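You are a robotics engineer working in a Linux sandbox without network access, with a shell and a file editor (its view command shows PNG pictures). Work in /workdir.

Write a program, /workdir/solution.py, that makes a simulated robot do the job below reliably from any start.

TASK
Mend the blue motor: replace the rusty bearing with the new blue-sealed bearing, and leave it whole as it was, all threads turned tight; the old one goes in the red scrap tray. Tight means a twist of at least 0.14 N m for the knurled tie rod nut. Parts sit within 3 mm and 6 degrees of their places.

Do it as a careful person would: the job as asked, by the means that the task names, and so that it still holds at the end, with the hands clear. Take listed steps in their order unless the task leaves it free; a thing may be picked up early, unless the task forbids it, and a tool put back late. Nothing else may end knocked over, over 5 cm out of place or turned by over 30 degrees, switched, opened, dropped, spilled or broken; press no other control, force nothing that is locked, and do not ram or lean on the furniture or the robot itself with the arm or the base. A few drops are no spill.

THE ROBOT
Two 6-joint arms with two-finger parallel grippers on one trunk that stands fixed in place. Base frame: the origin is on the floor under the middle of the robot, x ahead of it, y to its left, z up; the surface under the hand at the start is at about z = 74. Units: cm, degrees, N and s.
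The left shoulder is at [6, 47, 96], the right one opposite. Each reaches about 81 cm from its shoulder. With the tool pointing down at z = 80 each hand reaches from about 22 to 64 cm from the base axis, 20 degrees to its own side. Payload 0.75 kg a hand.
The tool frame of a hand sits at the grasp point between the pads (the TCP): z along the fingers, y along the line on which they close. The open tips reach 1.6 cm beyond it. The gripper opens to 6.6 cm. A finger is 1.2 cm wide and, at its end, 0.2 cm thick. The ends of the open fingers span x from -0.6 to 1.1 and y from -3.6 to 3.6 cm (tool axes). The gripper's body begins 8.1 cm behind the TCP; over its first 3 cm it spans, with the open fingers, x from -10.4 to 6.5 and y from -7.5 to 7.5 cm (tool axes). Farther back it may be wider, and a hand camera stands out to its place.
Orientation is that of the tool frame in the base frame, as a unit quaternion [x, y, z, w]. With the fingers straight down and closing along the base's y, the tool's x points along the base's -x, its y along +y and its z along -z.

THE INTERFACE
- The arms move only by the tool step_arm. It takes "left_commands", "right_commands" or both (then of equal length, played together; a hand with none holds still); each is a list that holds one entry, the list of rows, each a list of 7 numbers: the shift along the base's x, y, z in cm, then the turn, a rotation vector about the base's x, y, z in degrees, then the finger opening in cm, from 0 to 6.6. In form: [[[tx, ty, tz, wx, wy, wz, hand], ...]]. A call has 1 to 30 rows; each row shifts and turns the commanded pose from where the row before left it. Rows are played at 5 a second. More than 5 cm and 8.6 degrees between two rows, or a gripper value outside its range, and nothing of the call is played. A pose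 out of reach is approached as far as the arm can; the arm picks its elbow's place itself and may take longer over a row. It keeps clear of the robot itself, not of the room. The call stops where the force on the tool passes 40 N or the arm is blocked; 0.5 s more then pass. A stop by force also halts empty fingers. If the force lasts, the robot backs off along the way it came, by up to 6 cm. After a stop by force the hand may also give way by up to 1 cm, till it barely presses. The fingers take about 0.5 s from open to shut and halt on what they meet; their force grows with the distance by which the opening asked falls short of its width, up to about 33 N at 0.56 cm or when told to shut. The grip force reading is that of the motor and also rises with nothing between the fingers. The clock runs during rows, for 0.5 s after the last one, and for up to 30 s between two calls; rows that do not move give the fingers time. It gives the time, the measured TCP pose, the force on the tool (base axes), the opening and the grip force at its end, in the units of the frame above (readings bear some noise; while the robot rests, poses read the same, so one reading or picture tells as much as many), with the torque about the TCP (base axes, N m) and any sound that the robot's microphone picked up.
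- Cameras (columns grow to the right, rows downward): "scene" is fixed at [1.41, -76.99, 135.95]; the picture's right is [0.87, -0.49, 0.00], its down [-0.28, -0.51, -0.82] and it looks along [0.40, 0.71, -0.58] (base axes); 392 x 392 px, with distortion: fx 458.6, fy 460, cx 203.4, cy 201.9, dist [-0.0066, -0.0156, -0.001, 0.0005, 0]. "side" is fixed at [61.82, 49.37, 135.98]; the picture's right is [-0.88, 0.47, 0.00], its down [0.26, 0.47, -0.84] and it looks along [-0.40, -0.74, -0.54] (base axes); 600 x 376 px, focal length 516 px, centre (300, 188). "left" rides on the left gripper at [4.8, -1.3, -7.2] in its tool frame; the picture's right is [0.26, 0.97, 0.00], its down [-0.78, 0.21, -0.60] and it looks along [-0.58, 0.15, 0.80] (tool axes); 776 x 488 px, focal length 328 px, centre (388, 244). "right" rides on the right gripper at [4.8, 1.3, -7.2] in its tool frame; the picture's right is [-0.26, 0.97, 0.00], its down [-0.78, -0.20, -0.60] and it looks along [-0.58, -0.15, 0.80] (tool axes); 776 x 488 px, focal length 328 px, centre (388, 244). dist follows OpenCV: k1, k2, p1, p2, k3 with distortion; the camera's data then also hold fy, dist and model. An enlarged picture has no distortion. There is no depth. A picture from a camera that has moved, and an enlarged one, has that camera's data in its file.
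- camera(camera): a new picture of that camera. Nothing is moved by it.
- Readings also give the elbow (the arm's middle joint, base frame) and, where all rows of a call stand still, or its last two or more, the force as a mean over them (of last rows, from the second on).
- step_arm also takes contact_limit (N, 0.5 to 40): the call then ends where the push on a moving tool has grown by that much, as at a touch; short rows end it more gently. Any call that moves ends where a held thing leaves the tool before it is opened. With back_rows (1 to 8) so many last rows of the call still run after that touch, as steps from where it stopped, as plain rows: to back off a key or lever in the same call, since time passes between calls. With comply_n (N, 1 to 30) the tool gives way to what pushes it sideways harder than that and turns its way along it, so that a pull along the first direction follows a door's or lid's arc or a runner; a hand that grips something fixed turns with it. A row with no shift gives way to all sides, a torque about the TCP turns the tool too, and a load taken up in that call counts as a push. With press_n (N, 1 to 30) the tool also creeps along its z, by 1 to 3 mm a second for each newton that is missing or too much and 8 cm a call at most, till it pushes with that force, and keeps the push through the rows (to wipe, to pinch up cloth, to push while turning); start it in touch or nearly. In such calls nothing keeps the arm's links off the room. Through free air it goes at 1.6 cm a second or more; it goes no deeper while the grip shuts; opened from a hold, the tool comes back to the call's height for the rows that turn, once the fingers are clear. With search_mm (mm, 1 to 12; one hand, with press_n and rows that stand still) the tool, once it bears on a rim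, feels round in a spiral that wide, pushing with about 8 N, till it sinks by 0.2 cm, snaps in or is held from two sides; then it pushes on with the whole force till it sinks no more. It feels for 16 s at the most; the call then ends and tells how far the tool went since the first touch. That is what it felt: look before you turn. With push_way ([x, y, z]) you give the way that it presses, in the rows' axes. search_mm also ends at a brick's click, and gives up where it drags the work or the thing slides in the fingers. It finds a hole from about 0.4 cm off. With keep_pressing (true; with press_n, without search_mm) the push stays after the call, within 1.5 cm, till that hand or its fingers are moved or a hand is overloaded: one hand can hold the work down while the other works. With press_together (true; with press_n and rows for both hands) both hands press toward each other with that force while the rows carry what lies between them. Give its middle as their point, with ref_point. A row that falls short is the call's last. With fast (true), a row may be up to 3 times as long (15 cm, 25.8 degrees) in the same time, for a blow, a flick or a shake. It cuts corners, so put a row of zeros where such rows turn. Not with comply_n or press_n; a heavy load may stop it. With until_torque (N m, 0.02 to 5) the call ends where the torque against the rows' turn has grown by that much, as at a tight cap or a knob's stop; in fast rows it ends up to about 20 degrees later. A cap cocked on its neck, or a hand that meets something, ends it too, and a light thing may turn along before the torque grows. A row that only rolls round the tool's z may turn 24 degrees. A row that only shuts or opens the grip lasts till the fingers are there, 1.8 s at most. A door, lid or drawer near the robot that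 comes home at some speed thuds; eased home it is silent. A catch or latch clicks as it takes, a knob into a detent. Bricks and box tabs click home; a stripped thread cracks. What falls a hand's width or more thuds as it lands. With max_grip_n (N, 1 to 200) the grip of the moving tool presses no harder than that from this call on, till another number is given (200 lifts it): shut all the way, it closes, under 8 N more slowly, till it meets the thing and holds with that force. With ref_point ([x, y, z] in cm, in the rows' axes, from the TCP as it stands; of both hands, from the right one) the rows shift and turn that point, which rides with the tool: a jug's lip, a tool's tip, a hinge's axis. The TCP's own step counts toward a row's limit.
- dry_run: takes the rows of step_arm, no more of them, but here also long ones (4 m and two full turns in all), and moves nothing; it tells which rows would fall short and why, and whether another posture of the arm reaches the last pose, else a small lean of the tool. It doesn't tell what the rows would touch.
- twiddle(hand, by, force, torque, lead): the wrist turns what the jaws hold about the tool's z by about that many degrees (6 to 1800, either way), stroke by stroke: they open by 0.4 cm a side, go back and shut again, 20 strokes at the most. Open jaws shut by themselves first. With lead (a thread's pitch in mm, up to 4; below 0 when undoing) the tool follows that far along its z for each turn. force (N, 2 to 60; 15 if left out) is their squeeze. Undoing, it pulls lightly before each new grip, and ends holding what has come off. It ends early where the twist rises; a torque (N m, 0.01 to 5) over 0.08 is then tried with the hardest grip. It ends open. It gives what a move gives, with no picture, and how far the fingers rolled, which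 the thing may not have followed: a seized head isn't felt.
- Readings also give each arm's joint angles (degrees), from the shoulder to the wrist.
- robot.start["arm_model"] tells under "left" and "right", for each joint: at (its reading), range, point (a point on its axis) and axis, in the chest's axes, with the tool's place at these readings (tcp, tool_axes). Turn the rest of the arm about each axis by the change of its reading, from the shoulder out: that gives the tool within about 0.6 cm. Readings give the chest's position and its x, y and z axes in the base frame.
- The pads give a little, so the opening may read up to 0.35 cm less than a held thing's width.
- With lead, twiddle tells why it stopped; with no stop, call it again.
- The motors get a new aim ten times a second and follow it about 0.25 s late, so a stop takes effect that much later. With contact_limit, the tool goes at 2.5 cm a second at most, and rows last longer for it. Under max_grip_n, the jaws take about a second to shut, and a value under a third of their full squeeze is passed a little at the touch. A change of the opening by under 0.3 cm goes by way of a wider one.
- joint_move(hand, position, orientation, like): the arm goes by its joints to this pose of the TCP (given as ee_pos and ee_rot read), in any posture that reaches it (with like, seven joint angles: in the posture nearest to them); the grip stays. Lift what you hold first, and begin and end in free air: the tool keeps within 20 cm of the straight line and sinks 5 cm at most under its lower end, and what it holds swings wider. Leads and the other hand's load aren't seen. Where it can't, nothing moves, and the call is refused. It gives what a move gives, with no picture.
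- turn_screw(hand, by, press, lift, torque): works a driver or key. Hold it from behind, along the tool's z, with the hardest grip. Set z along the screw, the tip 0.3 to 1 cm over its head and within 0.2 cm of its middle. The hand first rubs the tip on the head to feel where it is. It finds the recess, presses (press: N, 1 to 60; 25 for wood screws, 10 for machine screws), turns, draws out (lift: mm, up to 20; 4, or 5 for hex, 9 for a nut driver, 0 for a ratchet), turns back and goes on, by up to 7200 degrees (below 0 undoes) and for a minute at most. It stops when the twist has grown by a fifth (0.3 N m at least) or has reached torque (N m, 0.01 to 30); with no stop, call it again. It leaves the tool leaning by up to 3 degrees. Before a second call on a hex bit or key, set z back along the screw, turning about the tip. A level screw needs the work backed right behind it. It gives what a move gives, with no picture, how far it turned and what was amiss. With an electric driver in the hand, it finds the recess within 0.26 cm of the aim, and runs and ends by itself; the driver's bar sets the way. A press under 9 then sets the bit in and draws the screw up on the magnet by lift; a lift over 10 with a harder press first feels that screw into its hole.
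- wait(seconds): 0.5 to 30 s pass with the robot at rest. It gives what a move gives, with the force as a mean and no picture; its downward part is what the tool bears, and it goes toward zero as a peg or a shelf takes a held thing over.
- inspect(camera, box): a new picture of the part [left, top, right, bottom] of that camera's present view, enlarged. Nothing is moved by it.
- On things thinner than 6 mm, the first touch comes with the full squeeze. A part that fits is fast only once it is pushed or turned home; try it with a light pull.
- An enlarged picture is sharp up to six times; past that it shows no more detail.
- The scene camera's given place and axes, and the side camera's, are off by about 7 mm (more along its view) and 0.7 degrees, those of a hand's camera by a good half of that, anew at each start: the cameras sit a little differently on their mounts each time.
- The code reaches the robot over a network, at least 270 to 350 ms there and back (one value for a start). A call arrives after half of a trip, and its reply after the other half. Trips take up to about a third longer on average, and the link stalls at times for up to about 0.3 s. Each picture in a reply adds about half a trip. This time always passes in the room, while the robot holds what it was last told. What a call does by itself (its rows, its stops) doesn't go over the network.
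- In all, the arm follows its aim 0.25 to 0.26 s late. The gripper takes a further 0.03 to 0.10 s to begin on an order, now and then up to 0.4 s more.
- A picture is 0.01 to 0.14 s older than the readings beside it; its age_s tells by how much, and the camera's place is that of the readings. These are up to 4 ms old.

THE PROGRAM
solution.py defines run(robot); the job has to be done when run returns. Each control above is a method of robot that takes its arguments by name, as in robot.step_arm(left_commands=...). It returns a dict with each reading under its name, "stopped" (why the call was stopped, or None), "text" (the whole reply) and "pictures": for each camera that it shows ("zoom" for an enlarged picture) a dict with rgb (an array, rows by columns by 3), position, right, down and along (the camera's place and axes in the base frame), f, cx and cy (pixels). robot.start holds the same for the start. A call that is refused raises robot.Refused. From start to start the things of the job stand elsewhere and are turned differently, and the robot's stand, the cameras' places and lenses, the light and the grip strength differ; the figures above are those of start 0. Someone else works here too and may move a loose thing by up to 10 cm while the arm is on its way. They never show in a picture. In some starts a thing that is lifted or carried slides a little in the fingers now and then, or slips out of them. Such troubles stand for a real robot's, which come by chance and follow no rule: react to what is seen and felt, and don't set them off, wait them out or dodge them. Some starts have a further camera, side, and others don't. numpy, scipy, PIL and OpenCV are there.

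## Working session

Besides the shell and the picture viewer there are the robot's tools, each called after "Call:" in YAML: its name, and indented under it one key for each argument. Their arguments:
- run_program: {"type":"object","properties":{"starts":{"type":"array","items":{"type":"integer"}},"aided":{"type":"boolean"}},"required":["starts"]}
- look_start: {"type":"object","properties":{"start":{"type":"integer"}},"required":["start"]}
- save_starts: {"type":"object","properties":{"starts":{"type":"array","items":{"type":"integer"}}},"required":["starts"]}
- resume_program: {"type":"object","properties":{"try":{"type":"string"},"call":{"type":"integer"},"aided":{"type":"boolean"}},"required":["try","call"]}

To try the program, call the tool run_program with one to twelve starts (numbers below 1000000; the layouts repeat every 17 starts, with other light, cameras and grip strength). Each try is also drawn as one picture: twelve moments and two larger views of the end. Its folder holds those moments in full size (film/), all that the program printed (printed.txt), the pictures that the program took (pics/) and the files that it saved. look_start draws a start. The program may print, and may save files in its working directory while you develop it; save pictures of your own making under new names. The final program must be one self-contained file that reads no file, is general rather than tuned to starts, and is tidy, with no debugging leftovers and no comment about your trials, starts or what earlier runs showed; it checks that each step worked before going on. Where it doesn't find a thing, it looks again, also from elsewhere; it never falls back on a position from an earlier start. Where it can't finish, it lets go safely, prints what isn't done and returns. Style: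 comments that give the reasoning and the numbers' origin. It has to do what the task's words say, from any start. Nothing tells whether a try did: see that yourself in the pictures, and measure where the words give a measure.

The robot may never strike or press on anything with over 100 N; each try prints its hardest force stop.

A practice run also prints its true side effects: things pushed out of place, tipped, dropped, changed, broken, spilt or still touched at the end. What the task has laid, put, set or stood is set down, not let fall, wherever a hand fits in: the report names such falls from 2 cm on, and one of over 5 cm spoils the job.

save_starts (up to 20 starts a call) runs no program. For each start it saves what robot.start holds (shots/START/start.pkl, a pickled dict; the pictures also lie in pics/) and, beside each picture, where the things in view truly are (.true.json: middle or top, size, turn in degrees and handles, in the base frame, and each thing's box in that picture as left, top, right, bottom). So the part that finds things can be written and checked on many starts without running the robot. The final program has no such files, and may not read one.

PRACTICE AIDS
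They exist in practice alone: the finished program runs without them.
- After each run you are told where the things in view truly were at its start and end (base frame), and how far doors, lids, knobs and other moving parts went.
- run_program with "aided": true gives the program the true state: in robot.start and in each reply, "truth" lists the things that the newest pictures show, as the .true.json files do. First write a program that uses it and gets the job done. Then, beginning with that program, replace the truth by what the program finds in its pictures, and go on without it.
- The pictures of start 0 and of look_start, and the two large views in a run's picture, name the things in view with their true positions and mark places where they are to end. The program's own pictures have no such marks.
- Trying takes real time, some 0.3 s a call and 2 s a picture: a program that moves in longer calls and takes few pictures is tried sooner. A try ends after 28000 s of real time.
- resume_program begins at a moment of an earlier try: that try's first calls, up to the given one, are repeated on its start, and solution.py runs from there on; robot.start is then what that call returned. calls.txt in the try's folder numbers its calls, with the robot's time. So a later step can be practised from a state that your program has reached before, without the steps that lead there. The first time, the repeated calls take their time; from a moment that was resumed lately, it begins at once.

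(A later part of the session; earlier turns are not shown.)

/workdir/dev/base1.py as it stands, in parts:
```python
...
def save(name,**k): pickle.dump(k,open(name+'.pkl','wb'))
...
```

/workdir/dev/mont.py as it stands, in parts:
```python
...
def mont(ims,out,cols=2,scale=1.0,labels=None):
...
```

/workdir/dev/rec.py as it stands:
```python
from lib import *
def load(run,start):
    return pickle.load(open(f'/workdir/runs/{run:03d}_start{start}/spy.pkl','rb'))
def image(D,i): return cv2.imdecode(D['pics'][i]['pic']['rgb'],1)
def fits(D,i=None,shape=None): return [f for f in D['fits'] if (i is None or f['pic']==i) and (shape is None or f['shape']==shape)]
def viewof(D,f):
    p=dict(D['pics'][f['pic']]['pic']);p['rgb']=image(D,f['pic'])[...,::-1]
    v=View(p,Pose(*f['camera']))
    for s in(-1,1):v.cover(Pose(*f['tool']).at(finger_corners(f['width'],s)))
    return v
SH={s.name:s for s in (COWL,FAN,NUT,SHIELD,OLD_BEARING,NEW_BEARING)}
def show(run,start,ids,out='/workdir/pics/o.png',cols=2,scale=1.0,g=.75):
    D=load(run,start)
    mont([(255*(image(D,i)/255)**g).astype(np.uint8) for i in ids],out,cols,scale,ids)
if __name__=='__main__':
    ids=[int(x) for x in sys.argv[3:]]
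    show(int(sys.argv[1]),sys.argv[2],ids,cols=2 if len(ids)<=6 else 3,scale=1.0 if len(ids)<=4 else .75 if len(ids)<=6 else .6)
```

```bash
cd /workdir && grep -n "on_end" src/e_shapes.py | cut -c1-110 && echo drop2 > dev/mode.txt && python3 dev/build.py && cat dev/drop2.py | tail -16; ls runs | tail -2
```

```text
216:    on_end = [fit for fit in fits if abs(fit.rot[2, 2]) > 0.95]
217:    if shape is NUT and best in on_end:
218:        return max(on_end, key=lambda fit: fit.quality + 0.1 * (fit.tilt() > 90.0))
1707 lines
    fan=self.add(FAN,bench.motor.shifted(UP*12.9));fan.hand=self.worker
    _left[0]=int(_r().random()<.5);self.persist(self.remove,fan)
    shield=self.add(SHIELD,bench.motor.shifted(UP*10.0))
    self.look_at_shield(self.worker,shield)
    nuts=[self.add(NUT,shield.pose@Pose([x,0,.6])) for x in(-4.5,4.5)]
    nut=nuts[int(_r().random()<.5)]
    nut.hand=self.nearest_hand(nut.pose.place)
    if nut.hand is not self.worker:self.look_at_shield(nut.hand,shield)
    for k in range(3):
        _left[0]=1;_pp(self,self.remove,nut);_log('>>> PARKED')
        if _S[0].clock>850:break
        _left[0]=1;_pp(self,lambda n:_loose(self,n),nut);_log('>>> ON ROD')
        if _S[0].clock>850:break
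Job.work=_work
def _pp(self,step,part):
    self.to_do.append(f"{step.__name__} the {part.shape.name}");self.persist(step,part)
029_start114
029_start116
```

Call:
run_program:
  starts: [119,120,121,123,124,126,127,129,131,134]
  aided: true

```text
start 119: the program ran to its end; ended at 1614 s after 791 calls; force stops 0; side effects: none; picture: runs/030_start119/film.png
truly, at the start (base frame, cm): blue-sealed bearing middle [46.6, -11.9, 74.5], turned -38.0 degrees; end shield middle [37.0, 0.0, 85.0], turned -90.0 degrees; knurled tie rod nut middle [37.0, -4.5, 85.6], turned -90.0 degrees; cream fan middle [37.0, 0.0, 88.3], turned -90.0 degrees; blue fan cowl middle [37.0, 0.0, 87.5], turned -90.0 degrees; scrap top [32.5, -24.1, 74.4], turned 73.0 degrees; red scrap tray middle [32.5, -24.1, 75.5], turned 73.0 degrees; leaflet middle [64.3, -22.3, 87.3], turned -95.0 degrees
truly, at the end (base frame, cm): blue-sealed bearing middle [46.6, -11.9, 74.5], turned -38.0 degrees; end shield middle [37.0, 0.0, 85.0], turned -90.0 degrees; knurled tie rod nut middle [37.0, 4.5, 85.6], turned -90.0 degrees; knurled tie rod nut middle [37.0, -4.5, 85.6], turned -90.0 degrees; cream fan middle [37.0, 0.0, 88.3], turned -90.0 degrees; blue fan cowl middle [34.3, 26.4, 77.9], turned -148.0 degrees; scrap top [32.5, -24.1, 74.4], turned 73.0 degrees; red scrap tray middle [32.5, -24.1, 75.5], turned 73.0 degrees; leaflet middle [64.3, -22.3, 87.3], turned -95.0 degrees
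Trying to remove the cowl: the left arm was stopped: slip
Trying to remove the cowl: the cowl is nowhere to be seen
Trying to remove the cowl: the cowl is nowhere to be seen
Trying to remove the cowl: the cowl is nowhere to be seen
Trying to remove the cowl: the cowl is nowhere to be seen
Trying to remove the cowl: the cowl is nowhere to be seen
Giving up: can't remove the cowl
Not done: remove the cowl, remove the fan, remove the nut, remove the nut, remove the end shield, scrap the rusty bearing, fit the new bearing, fit the end shield, fit the nut, fit the nut, fit the fan, fit the cowl.

start 120: the program ran to its end; ended at 902 s after 402 calls; force stops 0; side effects: none; picture: runs/030_start120/film.png
truly, at the start (base frame, cm): blue-sealed bearing middle [41.8, -0.6, 74.5], turned 129.0 degrees; end shield middle [42.0, 15.0, 85.0], turned -90.0 degrees; knurled tie rod nut middle [42.0, 10.5, 85.6], turned -90.0 degrees; cream fan middle [42.0, 15.0, 88.3], turned -90.0 degrees; blue fan cowl middle [42.0, 15.0, 87.5], turned -90.0 degrees; scrap top [35.5, -13.6, 74.4], turned -121.0 degrees; red scrap tray middle [35.5, -13.6, 75.5], turned -121.0 degrees
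truly, at the end (base frame, cm): blue-sealed bearing middle [41.8, -0.6, 74.5], turned 129.0 degrees; end shield middle [42.0, 15.0, 85.0], turned -90.0 degrees; knurled tie rod nut middle [38.6, 33.4, 75.4], turned 78.0 degrees; knurled tie rod nut middle [42.0, 10.5, 85.6], turned -90.0 degrees; cream fan middle [35.5, 31.8, 75.3], turned 140.0 degrees; blue fan cowl middle [52.3, 31.3, 77.9], turned -58.0 degrees; scrap top [35.5, -13.6, 74.4], turned -121.0 degrees; red scrap tray middle [35.5, -13.6, 75.5], turned -121.0 degrees
Trying to remove the fan: the left arm was stopped: slip
Trying to remove the nut: the left arm was stopped: slip
Trying to remove the nut: the left arm was stopped: stopped in row 7 (left hand): the held thing left the tool; the commanded pose is now the measured one
Trying to <lambda> the nut: the left arm was stopped: slip
Trying to remove the nut: the left arm was stopped: slip
Trying to remove the nut: there is no room for the nut
Not done: remove the end shield, scrap the rusty bearing, fit the new bearing, fit the end shield, fit the nut, fit the nut, fit the fan, fit the cowl, remove the nut, remove the nut.

start 121: the program ran to its end; ended at 3265 s after 1615 calls; force stops 0; side effects: none; picture: runs/030_start121/film.png
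truly, at the start (base frame, cm): blue-sealed bearing middle [38.3, 0.1, 74.5], turned 3.0 degrees; end shield middle [37.0, 15.0, 85.0], turned -90.0 degrees; knurled tie rod nut middle [37.0, 10.5, 85.6], turned -90.0 degrees; cream fan middle [37.0, 15.0, 88.3], turned -90.0 degrees; blue fan cowl middle [37.0, 15.0, 87.5], turned -90.0 degrees; scrap top [33.8, -16.3, 74.4], turned -65.0 degrees; red scrap tray middle [33.8, -16.3, 75.5], turned -65.0 degrees
truly, at the end (base frame, cm): blue-sealed bearing middle [43.8, -4.9, 74.5], turned 3.0 degrees; end shield middle [37.0, 15.0, 85.0], turned -90.0 degrees; knurled tie rod nut middle [37.0, 19.5, 85.6], turned -90.0 degrees; knurled tie rod nut middle [60.0, 7.4, 75.1], turned 161.0 degrees; cream fan middle [37.4, 33.0, 75.3], turned -59.0 degrees; blue fan cowl middle [53.1, 25.0, 77.9], turned -74.0 degrees; scrap top [33.8, -16.3, 74.4], turned -65.0 degrees; red scrap tray middle [33.8, -16.3, 75.5], turned -65.0 degrees
Trying to remove the nut: the left arm was stopped: slip
Trying to <lambda> the nut: the left arm was stopped: slip
Trying to remove the nut: the left arm was stopped: slip
Trying to <lambda> the nut: the right arm was stopped: slip
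Trying to remove the nut: the left arm was stopped: slip
Trying to remove the nut: the nut is nowhere to be seen
Trying to remove the nut: the nut is nowhere to be seen
Trying to remove the nut: the nut is nowhere to be seen
Trying to remove the nut: the nut is nowhere to be seen
Trying to remove the nut: the nut is nowhere to be seen
Giving up: can't remove the nut
Not done: remove the end shield, scrap the rusty bearing, fit the new bearing, fit the end shield, fit the nut, fit the nut, fit the fan, fit the cowl, remove the nut, remove the nut, remove the nut.

start 123: the program ran to its end; ended at 716 s after 362 calls; force stops 0; side effects: none; picture: runs/030_start123/film.png
truly, at the start (base frame, cm): blue-sealed bearing middle [36.7, -2.2, 74.5], turned -157.0 degrees; cream fan middle [47.0, 10.0, 88.3], turned -90.0 degrees; blue fan cowl middle [47.0, 10.0, 87.5], turned -90.0 degrees; scrap top [50.3, -20.9, 74.4], turned -116.0 degrees; red bus ring middle [35.0, 96.0, 76.8], turned -90.0 degrees; red scrap tray middle [50.3, -20.9, 75.5], turned -116.0 degrees; blue bus ring middle [51.0, 96.0, 76.8], turned -90.0 degrees
truly, at the end (base frame, cm): blue-sealed bearing middle [36.7, -2.2, 74.5], turned -157.0 degrees; end shield middle [47.0, 10.0, 85.0], turned -90.0 degrees; knurled tie rod nut middle [47.0, 14.5, 85.6], turned -90.0 degrees; knurled tie rod nut middle [47.0, 5.5, 86.1], turned -44.0 degrees; cream fan middle [51.0, 27.9, 75.3], turned -70.0 degrees; blue fan cowl middle [35.0, 33.7, 77.9], turned -69.0 degrees; scrap top [50.3, -20.9, 74.4], turned -116.0 degrees; red scrap tray middle [50.3, -20.9, 75.5], turned -116.0 degrees
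Trying to remove the fan: the left arm was stopped: slip
Trying to remove the nut: the left arm was stopped: slip
Trying to <lambda> the nut: the left arm was stopped: slip
Trying to remove the nut: the left arm was stopped: slip
Trying to <lambda> the nut: the left arm was stopped: slip
Trying to remove the nut: the left arm was stopped: slip
Trying to <lambda> the nut: the left arm was stopped: slip
Not done: remove the end shield, scrap the rusty bearing, fit the new bearing, fit the end shield, fit the nut, fit the nut, fit the fan, fit the cowl, remove the nut, remove the nut.

start 124: the program ran to its end; ended at 676 s after 335 calls; force stops 0; side effects: none; picture: runs/030_start124/film.png
truly, at the start (base frame, cm): blue-sealed bearing middle [30.8, -3.1, 74.5], turned 103.0 degrees; end shield middle [37.0, 10.0, 85.0], turned -90.0 degrees; knurled tie rod nut middle [37.0, 14.5, 85.6], turned -90.0 degrees; knurled tie rod nut middle [37.0, 5.5, 85.6], turned -90.0 degrees; cream fan middle [37.0, 10.0, 88.3], turned -90.0 degrees; blue fan cowl middle [37.0, 10.0, 87.5], turned -90.0 degrees; scrap top [33.7, -24.9, 74.4], turned -69.0 degrees; red scrap tray middle [33.7, -24.9, 75.5], turned -69.0 degrees; leaflet middle [65.5, -3.4, 87.3], turned -80.0 degrees
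truly, at the end (base frame, cm): blue-sealed bearing middle [30.8, -3.1, 74.5], turned 103.0 degrees; end shield middle [37.0, 10.0, 85.0], turned -90.0 degrees; knurled tie rod nut middle [37.0, 14.5, 86.1], turned 45.0 degrees; cream fan middle [32.8, 27.6, 75.3], turned -62.0 degrees; blue fan cowl middle [46.6, 25.5, 77.9], turned -76.0 degrees; scrap top [33.7, -24.9, 74.4], turned -69.0 degrees; red scrap tray middle [33.7, -24.9, 75.5], turned -69.0 degrees
Trying to remove the fan: the left arm was stopped: slip
Trying to remove the nut: the left arm was stopped: slip
Trying to <lambda> the nut: the left arm was stopped: slip
Trying to remove the nut: the left arm was stopped: slip
Trying to <lambda> the nut: the left arm was stopped: slip
Trying to remove the nut: the left arm was stopped: slip
Trying to <lambda> the nut: the left arm was stopped: slip
Not done: remove the end shield, scrap the rusty bearing, fit the new bearing, fit the end shield, fit the nut, fit the nut, fit the fan, fit the cowl, remove the nut, remove the nut.

start 126: the program ran to its end; ended at 1616 s after 793 calls; force stops 0; side effects: none; picture: runs/030_start126/film.png
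truly, at the start (base frame, cm): blue-sealed bearing middle [44.3, -5.1, 74.5], turned 143.0 degrees; end shield middle [37.0, 10.0, 85.0], turned -90.0 degrees; knurled tie rod nut middle [37.0, 14.5, 85.6], turned -90.0 degrees; knurled tie rod nut middle [37.0, 5.5, 85.6], turned -90.0 degrees; cream fan middle [37.0, 10.0, 88.3], turned -90.0 degrees; blue fan cowl middle [37.0, 10.0, 87.5], turned -90.0 degrees; scrap top [39.4, -21.9, 74.4], turned -124.0 degrees; red scrap tray middle [39.4, -21.9, 75.5], turned -124.0 degrees; leaflet middle [62.5, -17.4, 87.3], turned -98.0 degrees
truly, at the end (base frame, cm): blue-sealed bearing middle [44.3, -5.1, 74.5], turned 143.0 degrees; end shield middle [37.0, 10.0, 85.0], turned -90.0 degrees; knurled tie rod nut middle [37.0, 14.5, 85.6], turned -90.0 degrees; knurled tie rod nut middle [37.0, 5.5, 85.6], turned -90.0 degrees; cream fan middle [20.6, 8.3, 75.3], turned -86.0 degrees; blue fan cowl middle [47.2, 26.3, 77.9], turned -77.0 degrees; scrap top [39.4, -21.9, 74.4], turned -124.0 degrees; red scrap tray middle [39.4, -21.9, 75.5], turned -124.0 degrees; leaflet middle [62.5, -17.4, 87.3], turned -98.0 degrees
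Trying to remove the fan: the left arm was stopped: slip
Trying to remove the fan: the fan is nowhere to be seen
Trying to remove the fan: the fan is nowhere to be seen
Trying to remove the fan: the fan is nowhere to be seen
Trying to remove the fan: the fan is nowhere to be seen
Trying to remove the fan: the fan is nowhere to be seen
Giving up: can't remove the fan
Not done: remove the fan, remove the nut, remove the nut, remove the end shield, scrap the rusty bearing, fit the new bearing, fit the end shield, fit the nut, fit the nut, fit the fan, fit the cowl.

start 127: the program ran to its end; ended at 641 s after 332 calls; force stops 0; side effects: none; picture: runs/030_start127/film.png
truly, at the start (base frame, cm): blue-sealed bearing middle [24.7, 2.3, 74.5], turned 5.0 degrees; knurled tie rod nut middle [37.0, 14.5, 85.6], turned -90.0 degrees; knurled tie rod nut middle [37.0, 5.5, 85.6], turned -90.0 degrees; cream fan middle [37.0, 10.0, 88.3], turned -90.0 degrees; blue fan cowl middle [37.0, 10.0, 87.5], turned -90.0 degrees; scrap top [33.6, -11.6, 74.4], turned 55.0 degrees; red scrap tray middle [33.6, -11.6, 75.5], turned 55.0 degrees; leaflet middle [62.5, -22.9, 87.3], turned -101.0 degrees
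truly, at the end (base frame, cm): blue-sealed bearing middle [24.7, 2.3, 74.5], turned 5.0 degrees; end shield middle [37.0, 10.0, 85.0], turned -90.0 degrees; knurled tie rod nut middle [37.0, 14.5, 85.6], turned -90.0 degrees; knurled tie rod nut middle [37.0, 5.5, 86.1], turned 0.0 degrees; cream fan middle [32.9, 28.0, 75.3], turned -63.0 degrees; blue fan cowl middle [46.9, 26.2, 77.9], turned -47.0 degrees; scrap top [33.6, -11.6, 74.4], turned 55.0 degrees; red scrap tray middle [33.6, -11.6, 75.5], turned 55.0 degrees; leaflet middle [62.5, -22.9, 87.3], turned -101.0 degrees
Trying to remove the cowl: the left arm was stopped: slip
Trying to remove the nut: the left arm was stopped: slip
Trying to <lambda> the nut: the left arm was stopped: slip
Trying to remove the nut: the left arm was stopped: slip
Trying to <lambda> the nut: the left arm was stopped: slip
Trying to remove the nut: the left arm was stopped: slip
Trying to <lambda> the nut: the left arm was stopped: slip
Not done: remove the end shield, scrap the rusty bearing, fit the new bearing, fit the end shield, fit the nut, fit the nut, fit the fan, fit the cowl, remove the nut, remove the nut.

start 129: the program ran to its end; ended at 1577 s after 786 calls; force stops 0; side effects: none; picture: runs/030_start129/film.png
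truly, at the start (base frame, cm): blue-sealed bearing middle [29.2, 12.2, 74.5], turned -115.0 degrees; knurled tie rod nut middle [42.0, 9.5, 85.6], turned -90.0 degrees; cream fan middle [42.0, 5.0, 88.3], turned -90.0 degrees; blue fan cowl middle [42.0, 5.0, 87.5], turned -90.0 degrees; scrap top [36.8, -26.5, 74.4], turned -123.0 degrees; red scrap tray middle [36.8, -26.5, 75.5], turned -123.0 degrees; leaflet middle [66.9, -23.0, 87.3], turned -102.0 degrees
truly, at the end (base frame, cm): blue-sealed bearing middle [29.2, 12.2, 74.5], turned -115.0 degrees; end shield middle [42.0, 5.0, 85.0], turned -90.0 degrees; knurled tie rod nut middle [42.0, 9.5, 85.6], turned -90.0 degrees; knurled tie rod nut middle [42.0, 0.5, 85.6], turned -90.0 degrees; cream fan middle [42.0, 5.0, 88.3], turned -90.0 degrees; blue fan cowl middle [29.9, 28.7, 77.9], turned 161.0 degrees; scrap top [36.8, -26.5, 74.4], turned -123.0 degrees; red scrap tray middle [36.8, -26.5, 75.5], turned -123.0 degrees
Trying to remove the cowl: the left arm was stopped: slip
Trying to remove the cowl: the cowl is nowhere to be seen
Trying to remove the cowl: the cowl is nowhere to be seen
Trying to remove the cowl: the cowl is nowhere to be seen
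Trying to remove the cowl: the cowl is nowhere to be seen
Trying to remove the cowl: the cowl is nowhere to be seen
Giving up: can't remove the cowl
Not done: remove the cowl, remove the fan, remove the nut, remove the nut, remove the end shield, scrap the rusty bearing, fit the new bearing, fit the end shield, fit the nut, fit the nut, fit the fan, fit the cowl.

start 131: the program ran to its end; ended at 827 s after 414 calls; force stops 0; side effects: none; picture: runs/030_start131/film.png
truly, at the start (base frame, cm): blue-sealed bearing middle [57.5, 11.8, 74.5], turned 58.0 degrees; knurled tie rod nut middle [42.0, 0.5, 85.6], turned -90.0 degrees; cream fan middle [42.0, 5.0, 88.3], turned -90.0 degrees; blue fan cowl middle [42.0, 5.0, 87.5], turned -90.0 degrees; scrap top [32.0, -25.2, 74.4], turned -99.0 degrees; red scrap tray middle [32.0, -25.2, 75.5], turned -99.0 degrees
truly, at the end (base frame, cm): blue-sealed bearing middle [57.5, 11.8, 74.5], turned 58.0 degrees; end shield middle [42.0, 5.0, 85.0], turned -90.0 degrees; knurled tie rod nut middle [42.0, 9.5, 86.1], turned 58.0 degrees; knurled tie rod nut middle [42.0, 0.5, 85.6], turned -90.0 degrees; cream fan middle [45.0, 19.3, 75.3], turned -80.0 degrees; blue fan cowl middle [31.8, 21.1, 77.9], turned -93.0 degrees; scrap top [32.0, -25.2, 74.4], turned -99.0 degrees; red scrap tray middle [32.0, -25.2, 75.5], turned -99.0 degrees
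Trying to remove the cowl: the left arm was stopped: slip
Trying to remove the fan: the left arm was stopped: slip
Trying to remove the nut: the left arm was stopped: slip
Trying to <lambda> the nut: the left arm was stopped: slip
Trying to remove the nut: the left arm was stopped: slip
Trying to <lambda> the nut: the left arm was stopped: slip
Trying to remove the nut: the left arm was stopped: slip
Trying to <lambda> the nut: the left arm was stopped: slip
Not done: remove the end shield, scrap the rusty bearing, fit the new bearing, fit the end shield, fit the nut, fit the nut, fit the fan, fit the cowl, remove the nut, remove the nut.

start 134: the program ran to its end; ended at 695 s after 349 calls; force stops 0; side effects: none; picture: runs/030_start134/film.png
truly, at the start (base frame, cm): blue-sealed bearing middle [27.5, -11.4, 74.5], turned 151.0 degrees; end shield middle [37.0, 5.0, 85.0], turned -90.0 degrees; knurled tie rod nut middle [37.0, 0.5, 85.6], turned -90.0 degrees; cream fan middle [37.0, 5.0, 88.3], turned -90.0 degrees; blue fan cowl middle [37.0, 5.0, 87.5], turned -90.0 degrees; scrap top [38.7, -13.5, 74.4], turned 82.0 degrees; red scrap tray middle [38.7, -13.5, 75.5], turned 82.0 degrees; leaflet middle [64.3, -27.1, 87.3], turned -73.0 degrees
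truly, at the end (base frame, cm): blue-sealed bearing middle [27.5, -11.4, 74.5], turned 151.0 degrees; end shield middle [37.0, 5.0, 85.0], turned -90.0 degrees; knurled tie rod nut middle [37.0, 9.5, 86.1], turned -164.0 degrees; knurled tie rod nut middle [37.0, 0.5, 85.6], turned -90.0 degrees; cream fan middle [33.0, 22.9, 75.3], turned -62.0 degrees; blue fan cowl middle [46.9, 21.0, 77.9], turned -62.0 degrees; scrap top [38.7, -13.5, 74.4], turned 82.0 degrees; red scrap tray middle [38.7, -13.5, 75.5], turned 82.0 degrees; leaflet middle [64.3, -27.1, 87.3], turned -73.0 degrees
Trying to remove the cowl: the left arm was stopped: slip
Trying to remove the fan: the left arm was stopped: stopped in row 8 (left hand): the held thing left the tool; the commanded pose is now the measured one
Trying to remove the nut: the nut has left the fingers
Trying to remove the nut: the left arm was stopped: stopped in row 1 (left hand): the held thing left the tool; the commanded pose is now the measured one
Trying to remove the nut: the nut has left the fingers
Trying to remove the nut: the left arm was stopped: stopped in row 1 (left hand): the held thing left the tool; the commanded pose is now the measured one
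Trying to <lambda> the nut: the left arm was stopped: slip
Trying to remove the nut: the left arm was stopped: slip
Trying to <lambda> the nut: the left arm was stopped: slip
Trying to remove the nut: the left arm was stopped: slip
Trying to <lambda> the nut: the left arm was stopped: slip
Not done: remove the end shield, scrap the rusty bearing, fit the new bearing, fit the end shield, fit the nut, fit the nut, fit the fan, fit the cowl, remove the nut, remove the nut.
```

```bash
cd /workdir && for s in 119 129 126 121; do echo == $s; grep -m2 "nowhere" runs/030_start$s/log.txt | tail -1 | cut -c1-150; done; echo == 120; grep -n ">>>\|upend\|make_room" runs/030_start120/log.txt | tail -22 | cut -c1-150; echo; echo real slips by part; cat runs/0[12]*_start*/printed.txt runs/030*/printed.txt 2>/dev/null | grep -i "left the tool\|left the fingers" | grep -v "row 1 " | sed 's/Trying to //; s/:.*//' | sort | uniq -c | sort -rn | head -20; ls -d runs/0[23]*_start* | sed 's/_start.*//' | uniq -c | tr '\n' ' '
```

```text
== 119
>>> Trying to remove the cowl: the cowl is nowhere to be seen T[34.3, 26.4, 77.9] y-148.0 t180
== 129
>>> Trying to remove the cowl: the cowl is nowhere to be seen T[29.9, 28.7, 77.9] y161.0 t180
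== 126
>>> Trying to remove the fan: the fan is nowhere to be seen T[20.6, 8.3, 75.3] y-86.0 t180
== 121
>>> Trying to remove the nut: the nut is nowhere to be seen T[37.0, 19.5, 85.6] y-90.0 t0
== 120
100:  [191 t421] upend [nut]
101:    [191 t421] make_room [nut]
108:  [208 t459] upend [nut]
116:  [216 t477] upend [nut]
117:    [216 t477] make_room [nut]
124:  [234 t514] upend [nut]
133:  [244 t531] upend [nut]
134:    [244 t531] make_room [nut]
140:>>> Trying to remove the nut: the left arm was stopped: stopped in row 7 (left hand): the held thing left the tool; the commanded pose is now the 
143:  [256 t560] upend [nut]
147:  [259 t567] upend [nut]
158:  [282 t632] upend [nut]
169:>>> PARKED
175:>>> SLIP nut [49.1, 45.61, 90.52]
176:>>> Trying to <lambda> the nut: the left arm was stopped: slip T[48.9, 45.7, 75.0] y111.0 t0
191:>>> ON ROD
197:>>> SLIP nut [41.33, 21.6, 93.02]
198:>>> Trying to remove the nut: the left arm was stopped: slip T[30.7, 15.6, 75.1] y170.0 t90
214:  [381 t816] upend [nut]
220:>>> Trying to remove the nut: there is no room for the nut T[30.6, 15.5, 76.7] y170.0 t90
226:>>> PARKED
228:>>> Not done: remove the end shield, scrap the rusty bearing, fit the new bearing, fit the end shield, fit the nut, fit the nut, fit the fan, fit 

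real slips by part
     24 nut
      5 remove the nut
      4 cowl
      3 fit the nut
      2 fit the new bearing
      2 <run_path>.Trouble
      1 rusty bearing
      1 remove the fan
      1 fit the fan
      1 fit the end shield
      1 fit the cowl
      1 end shield
      3 runs/020      12 runs/021      12 runs/022      12 runs/023      12 runs/024      12 runs/025      12 runs/026      12 runs/027       3 runs/028      12 runs/029      10 runs/030 
```

```bash
cd /workdir && python3 - <<'EOF'
from PIL import Image,ImageDraw
W=Image.new('RGB',(1280,800))
for k,s in enumerate((119,126,121,120)):
    im=Image.open(f'runs/030_start{s}/film.png').convert('RGB').crop((0,600,640,1000));ImageDraw.Draw(im).text((3,3),str(s),fill=(255,255,0));W.paste(im,(k%2*640,k//2*400))
W.save('pics/o.png')
EOF
```

```text
(no output)
```

View /workdir/pics/o.png

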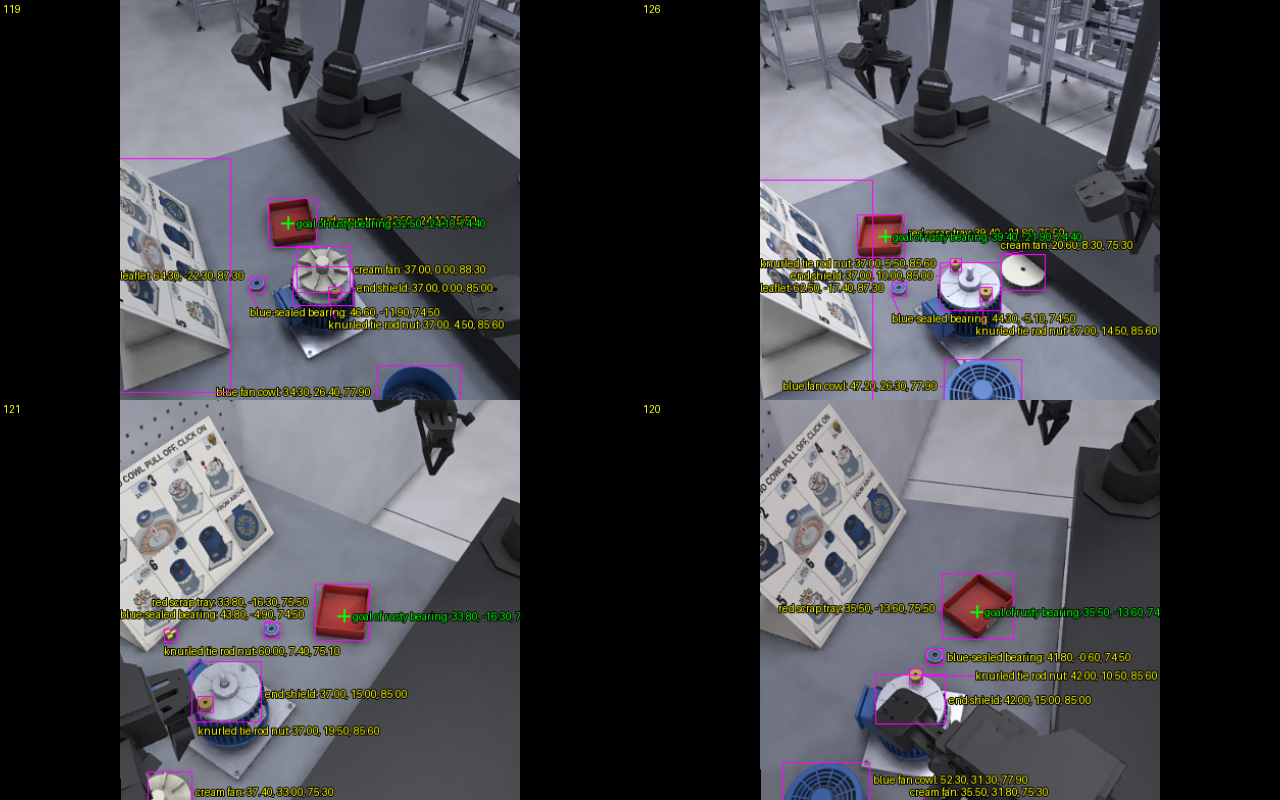

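```bash
cd /workdir && sed -n '98,168p;198,226p' runs/030_start120/log.txt | grep -v "sink\|release\|sighting\|examine_fallen\|set_down" | sed 's/slant\[[^]]*\]//; s/ pic.*//' | cut -c1-135; echo; grep -m1 "survey.*leaflet" runs/030_start121/log.txt | cut -c1-100; awk '/SLIP/{n++} n==5' runs/030_start121/log.txt | grep "sighting\|examine_fallen" | head -14 | cut -c1-110
```

```text
        [191 t421] examine nut -> True [29.71 30.8  76.08] y-40.1 t91.2 q0.72  T[29.9, 30.6, 75.8] y-19.0 t146
    [191 t421] approach nut -> False 
  [191 t421] upend [nut]
    [191 t421] make_room [nut]
        [193 t430] examine fan -> True [34.27 31.33 74.05] y-59.3 t0.0 q0.89  T[34.1, 31.2, 75.3] y168.0 t0
        [195 t432] examine fan -> True [34.15 31.17 73.99] y-59.7 t0.0 q0.81  T[34.1, 31.2, 75.3] y168.0 t0
      [196 t435] approach fan -> True roll 29 lean 0.3 stretch 32.9 miss [0.09 0.06 0.09]
  [208 t459] upend [nut]
      [212 t468] examine nut -> False   T[40.0, 42.6, 75.8] y-19.0 t147
      [212 t468] search [nut]
        [216 t477] examine nut -> True [42.16 43.38 74.81] y83.7 t90.2 q0.65  T[40.0, 42.6, 75.8] y-19.0 t147
    [216 t477] approach nut -> False 
  [216 t477] upend [nut]
    [216 t477] make_room [nut]
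        [218 t484] examine fan -> True [44.2  43.32 74.06] y-58.9 t0.0 q0.89  T[44.1, 43.3, 75.3] y168.0 t0
        [220 t487] examine fan -> True [44.27 43.15 74.1 ] y-59.6 t0.0 q0.81  T[44.1, 43.3, 75.3] y168.0 t0
      [222 t491] approach fan -> True roll 6 lean 0.2 stretch 39.2 miss [-0.03 -0.05 -0.07]
  [234 t514] upend [nut]
      [238 t521] examine nut -> False   T[26.3, 27.4, 75.7] y-4.0 t149
      [238 t521] search [nut]
        [244 t531] examine nut -> True [26.31 27.78 76.17] y-31.3 t87.0 q0.77  T[26.3, 27.4, 75.7] y-4.0 t149
    [244 t531] approach nut -> False 
  [244 t531] upend [nut]
    [244 t531] make_room [nut]
        [246 t539] examine fan -> True [30.33 29.32 74.05] y-44.3 t0.0 q0.89  T[30.1, 29.2, 75.3] y-177.0 t0
        [248 t541] examine fan -> True [30.16 29.16 74.08] y-44.8 t0.0 q0.80  T[30.1, 29.2, 75.3] y-177.0 t0
      [249 t544] approach fan -> True roll 51 lean 0.2 stretch 30.5 miss [-0.03  0.06 -0.16]
      ! 253 stopped in row 7 (left hand): the held thing left the tool; the commanded pose is now the measured one []
>>> Trying to remove the nut: the left arm was stopped: stopped in row 7 (left hand): the held thing left the tool; the commanded pose 
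[253 t553] let_go [left]
[256 t560] remove [nut]
  [256 t560] upend [nut]
      [259 t567] examine nut -> True [27.16 28.72 75.49] y-66.4 t179.3 q0.88  T[28.3, 28.7, 75.0] y47.0 t180
    [259 t567] approach nut -> False 
  [259 t567] upend [nut]
      [263 t576] examine nut -> True [27.36 28.71 75.48] y-66.4 t178.8 q0.86  T[28.3, 28.7, 75.0] y47.0 t180
      [266 t582] examine nut -> True [27.43 28.64 75.57] y-66.4 t178.5 q0.91  T[28.3, 28.7, 75.0] y47.0 t180
    [271 t592] approach nut -> True roll 95 lean 34.7 stretch 30.1 miss [ 0.12 -0.06  0.14]
    [282 t632] examine nut -> True [50.71 49.54 75.87] y16.8 t89.8 q0.85  T[49.4, 50.9, 75.1] y-66.0 t90
  [282 t632] upend [nut]
      [287 t644] examine nut -> True [48.88 49.31 75.13] y16.1 t89.6 q0.93  T[49.4, 50.9, 75.1] y-66.0 t90
      [290 t649] examine nut -> True [48.95 49.11 75.06] y15.5 t90.4 q0.91  T[49.4, 50.9, 75.1] y-66.0 t90
    [292 t654] approach nut -> True roll 100 lean 39.2 stretch 42.4 miss [-0.11 -0.05 -0.12]
    [307 t685] examine nut -> True [48.06 45.26 73.74] y-133.4 t1.5 q0.93  T[48.9, 46.1, 75.0] y111.0 t0
>>> Trying to remove the nut: the left arm was stopped: slip T[30.7, 15.6, 75.1] y170.0 t90
[367 t795] let_go [left]
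[370 t800] remove [nut]
  [370 t800] search [nut]
    [373 t804] examine nut -> False   T[42.0, 10.5, 85.6] y-90.0 t0
    [374 t804] examine nut -> False   T[42.0, 10.5, 85.6] y-90.0 t0
    [375 t804] examine nut -> False   T[42.0, 10.5, 85.6] y-90.0 t0
    [379 t816] examine nut -> False   T[30.7, 15.7, 75.1] y170.0 t90
    [380 t816] examine nut -> False   T[30.7, 15.7, 75.1] y170.0 t90
    [381 t816] examine nut -> True [31.25 17.01 74.95] y-13.6 t89.3 q0.74  T[30.7, 15.7, 75.1] y170.0 t90
  [381 t816] upend [nut]
      [384 t830] examine nut -> True [30.91 16.06 75.57] y-25.6 t88.4 q0.91  T[30.7, 15.7, 75.1] y170.0 t90
      [386 t834] examine nut -> True [30.79 16.1  75.43] y-24.3 t88.6 q0.95  T[30.7, 15.7, 75.1] y170.0 t90
    [387 t838] approach nut -> True roll 40 lean 18.0 stretch 35.9 miss [-0.05  0.02  0.03]
>>> Trying to remove the nut: there is no room for the nut T[30.6, 15.5, 76.7] y170.0 t90
[389 t842] let_go [left]
[399 t895] remove [nut]
>>> PARKED

[19 t32] survey  -> cowl leaflet [70.29 -8.98 73.83] y0.0 t0.0 q2.83 tray [ 33.6  -16.8   73.83] y12
    [312 t650] sighting nut -> None 
      [314 t650] examine_fallen nut -> False  slant[-2.09  1.36] T[37.0, 19.5, 85.6] y-90.0 t0 pic58 fits[]
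    [317 t660] sighting nut -> None 
      [319 t660] examine_fallen nut -> False  slant[-2.09  1.36] T[37.0, 19.5, 85.6] y-90.0 t0 pic61 fits[]
    [322 t669] sighting nut -> [ 33.6  -20.53  73.84] y0.0 t0.0 q0.46 
      [324 t669] examine_fallen nut -> False  slant[-2.09  1.36] T[37.0, 19.5, 85.6] y-90.0 t0 pic64 fits[]
      [325 t669] examine_fallen nut -> False  slant[-2.09  1.36] T[60.0, 7.4, 75.1] y161.0 t90 pic65 fits[]
    [328 t679] sighting nut -> None 
      [330 t679] examine_fallen nut -> True [42.6  15.66 87.25] y-176.2 t90.0 q0.70 slant[-2.18  1.22] T[37.0,
        [334 t691] examine_fallen nut -> False  slant[-2.27  0.86] T[37.0, 19.5, 85.6] y-90.0 t0 pic69 fits[]
        [339 t703] sighting nut -> None 
          [341 t703] examine_fallen nut -> False  slant[-2.27  1.03] T[60.0, 7.4, 75.1] y161.0 t90 pic72 fits[
        [344 t711] sighting nut -> None 
          [346 t711] examine_fallen nut -> False  slant[-2.27  1.03] T[37.0, 19.5, 85.6] y-90.0 t0 pic75 fits[
```

```bash
cd /workdir && for s in 119 129 126; do echo == $s; awk '/SLIP/{n++} n==1' runs/030_start$s/log.txt | grep "SLIP\|sighting\|examine_fallen" | head -9 | sed 's/slant\[[^]]*\]//; s/fits.*//; s/^ *//' | cut -c1-100; done
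```

```text
== 119
>>> SLIP cowl [41.7, 7.11, 99.09]
[33 t74] sighting cowl -> None 
[35 t74] examine_fallen cowl -> False   T[34.3, 26.4, 77.9] y-148.0 t180 pic12 
[38 t85] sighting cowl -> [32.8  28.4  74.19] y0.0 t0.0 q0.50 
[40 t85] examine_fallen cowl -> False   T[34.3, 26.4, 77.9] y-148.0 t180 pic15 
[41 t85] examine_fallen cowl -> False   T[34.3, 26.4, 77.9] y-148.0 t180 pic16 
[44 t98] sighting cowl -> [31.6  27.2  74.19] y0.0 t0.0 q0.52 
[46 t98] examine_fallen cowl -> False   T[34.3, 26.4, 77.9] y-148.0 t180 pic19 
[47 t98] examine_fallen cowl -> False   T[34.3, 26.4, 77.9] y-148.0 t180 pic20 
== 129
>>> SLIP cowl [44.54, 12.66, 98.68]
[33 t75] sighting cowl -> None 
[35 t75] examine_fallen cowl -> False   T[29.9, 28.7, 77.9] y161.0 t180 pic12 
[38 t86] sighting cowl -> [31.2  26.8  74.01] y0.0 t0.0 q0.54 
[40 t86] examine_fallen cowl -> False   T[29.9, 28.7, 77.9] y161.0 t180 pic15 
[41 t86] examine_fallen cowl -> False   T[29.9, 28.7, 77.9] y161.0 t180 pic16 
[44 t98] sighting cowl -> [31.6  27.6  74.01] y0.0 t0.0 q0.45 
[46 t98] examine_fallen cowl -> False   T[29.9, 28.7, 77.9] y161.0 t180 pic19 
[47 t98] examine_fallen cowl -> False   T[29.9, 28.7, 77.9] y161.0 t180 pic20 
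== 126
>>> SLIP fan [36.56, 13.56, 93.6]
[53 t110] sighting fan -> None 
[55 t110] examine_fallen fan -> False   T[20.6, 8.3, 75.3] y-86.0 t180 pic15 
[58 t121] sighting fan -> None 
[60 t121] examine_fallen fan -> False   T[20.6, 8.3, 75.3] y-86.0 t180 pic18 
[63 t132] sighting fan -> [20.4  7.6 74.1] y0.0 t0.0 q0.56 
[65 t132] examine_fallen fan -> False   T[20.6, 8.3, 75.3] y-86.0 t180 pic21 
[66 t132] examine_fallen fan -> False   T[20.6, 8.3, 75.3] y-86.0 t180 pic22 
[69 t146] sighting fan -> None 
```

```bash
cd /workdir/dev && python3 - <<'EOF'
from rec import *
ims=[];ids=[]
for s,I in((119,(14,16,20)),(129,(14,16,20)),(126,(20,22))):
    D=load(30,s)
    for i in I:ims.append((255*(image(D,i)/255)**.75).astype(np.uint8));ids.append(f'{s}/{i}')
mont(ims,'/workdir/pics/o.png',3,.62,ids)
EOF
```

```text
(no output)
```

View /workdir/pics/o.png

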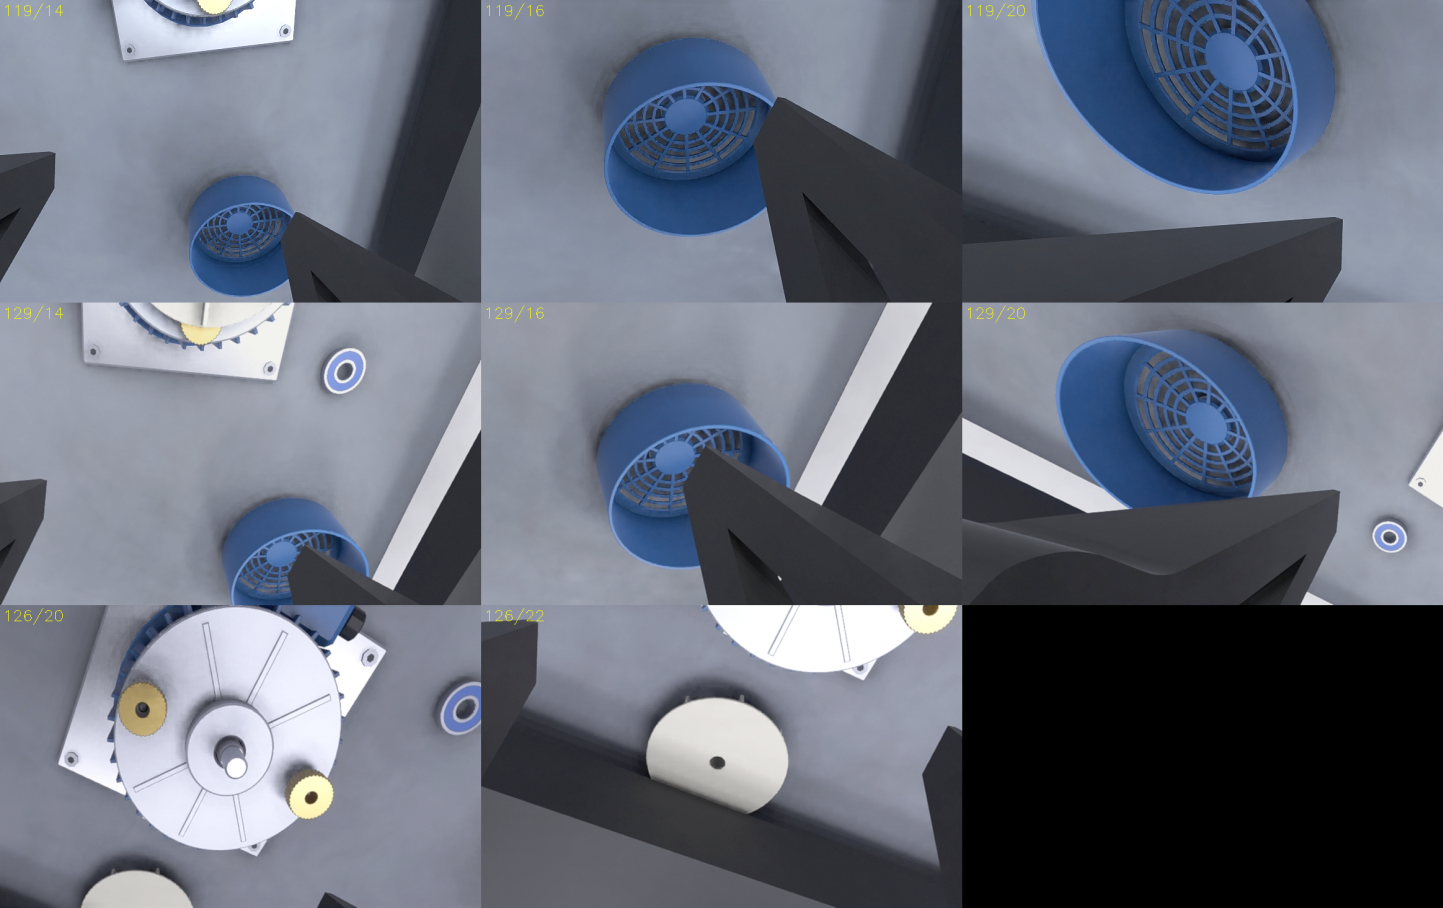

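```bash
cd /workdir && cp -r src src_030 && grep -n "opening_for\|holds(\|nut_hull\|nut_edges\|NUT_BODY" src/*.py | cut -c1-170; sed -n '/^NUT_BODY/,$p' src/e_shapes.py | head -12
```

```text
src/e_shapes.py:160:NUT_BODY = ((0.63, 0.0, 1.0), (1.07, 1.0, 2.0))   # hub and head, as (radius, foot, top)
src/e_shapes.py:165:def nut_hull():
src/e_shapes.py:167:    return np.vstack([circle(radius, height, 24) for radius, *heights in NUT_BODY for height in heights])
src/e_shapes.py:170:def nut_edges(view, pose):
src/e_shapes.py:173:    for radius, foot, top in NUT_BODY:
src/e_shapes.py:181:    return edges[~hidden(edges[:, :3], eye, [(radius - 0.04, foot, top) for radius, foot, top in NUT_BODY])]
src/e_shapes.py:189:        pose = fit_edges(view, nut_edges(view, pose), (), pose, tilt_doubt, 12.0, reach, shape.grain)
src/e_shapes.py:204:                edges, eye = nut_edges(view, pose), pose.inverse().at(view.place)
src/e_shapes.py:206:                outline = edges[~hidden(beyond, eye, NUT_BODY)][::4, :3] @ rot.T + foot
src/f_hand.py:43:    def holds(self, shape):
src/f_hand.py:86:        if self.part and not self.holds(self.part.shape):
src/h_job.py:24:def opening_for(shape):
src/h_job.py:113:        body, fingers = tool.at(BODY), tool.at(finger_points(opening_for(shape)))
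src/h_job.py:338:        opening, hover = opening_for(shape), shape.height - shape.tip + 0.9
src/h_job.py:361:        if not hand.holds(part.shape):
src/h_job.py:427:        hand.grip(opening_for(part.shape))
src/h_job.py:547:        hand.grip(opening_for(NUT) - 0.1, 2, roll - hand.roll(hand.tool))
src/h_job.py:552:        if not hand.holds(NUT):
src/h_job.py:582:            if seated and hand.torque[2] >= TIGHT + WRIST_FRICTION and hand.holds(NUT):
src/h_job.py:622:        floor, plans = nut.pose.at(nut_hull())[:, 2].min(), []
src/h_job.py:637:        rise = -UP * lie.at(nut_hull())[:, 2].min()
src/h_job.py:650:        if part and not hand.holds(part.shape):   # it has slipped out, so it is to be sought under the hand
NUT_BODY = ((0.63, 0.0, 1.0), (1.07, 1.0, 2.0))   # hub and head, as (radius, foot, top)
NUT_TILTS = (0.0, 66.0, 90.0, 180.0)              # a nut rests on its hub, on both rims, on its knurl or on its head
ANY_TILTS = (0.0, 15.0, 32.0, 50.0)               # a part that leans on something; a fit bridges these gaps


def nut_hull():
    """Points on the rims of a nut's hub and head."""
    return np.vstack([circle(radius, height, 24) for radius, *heights in NUT_BODY for height in heights])


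def nut_edges(view, pose):
    """The edges that this picture shows of a nut that lies any way round."""
```

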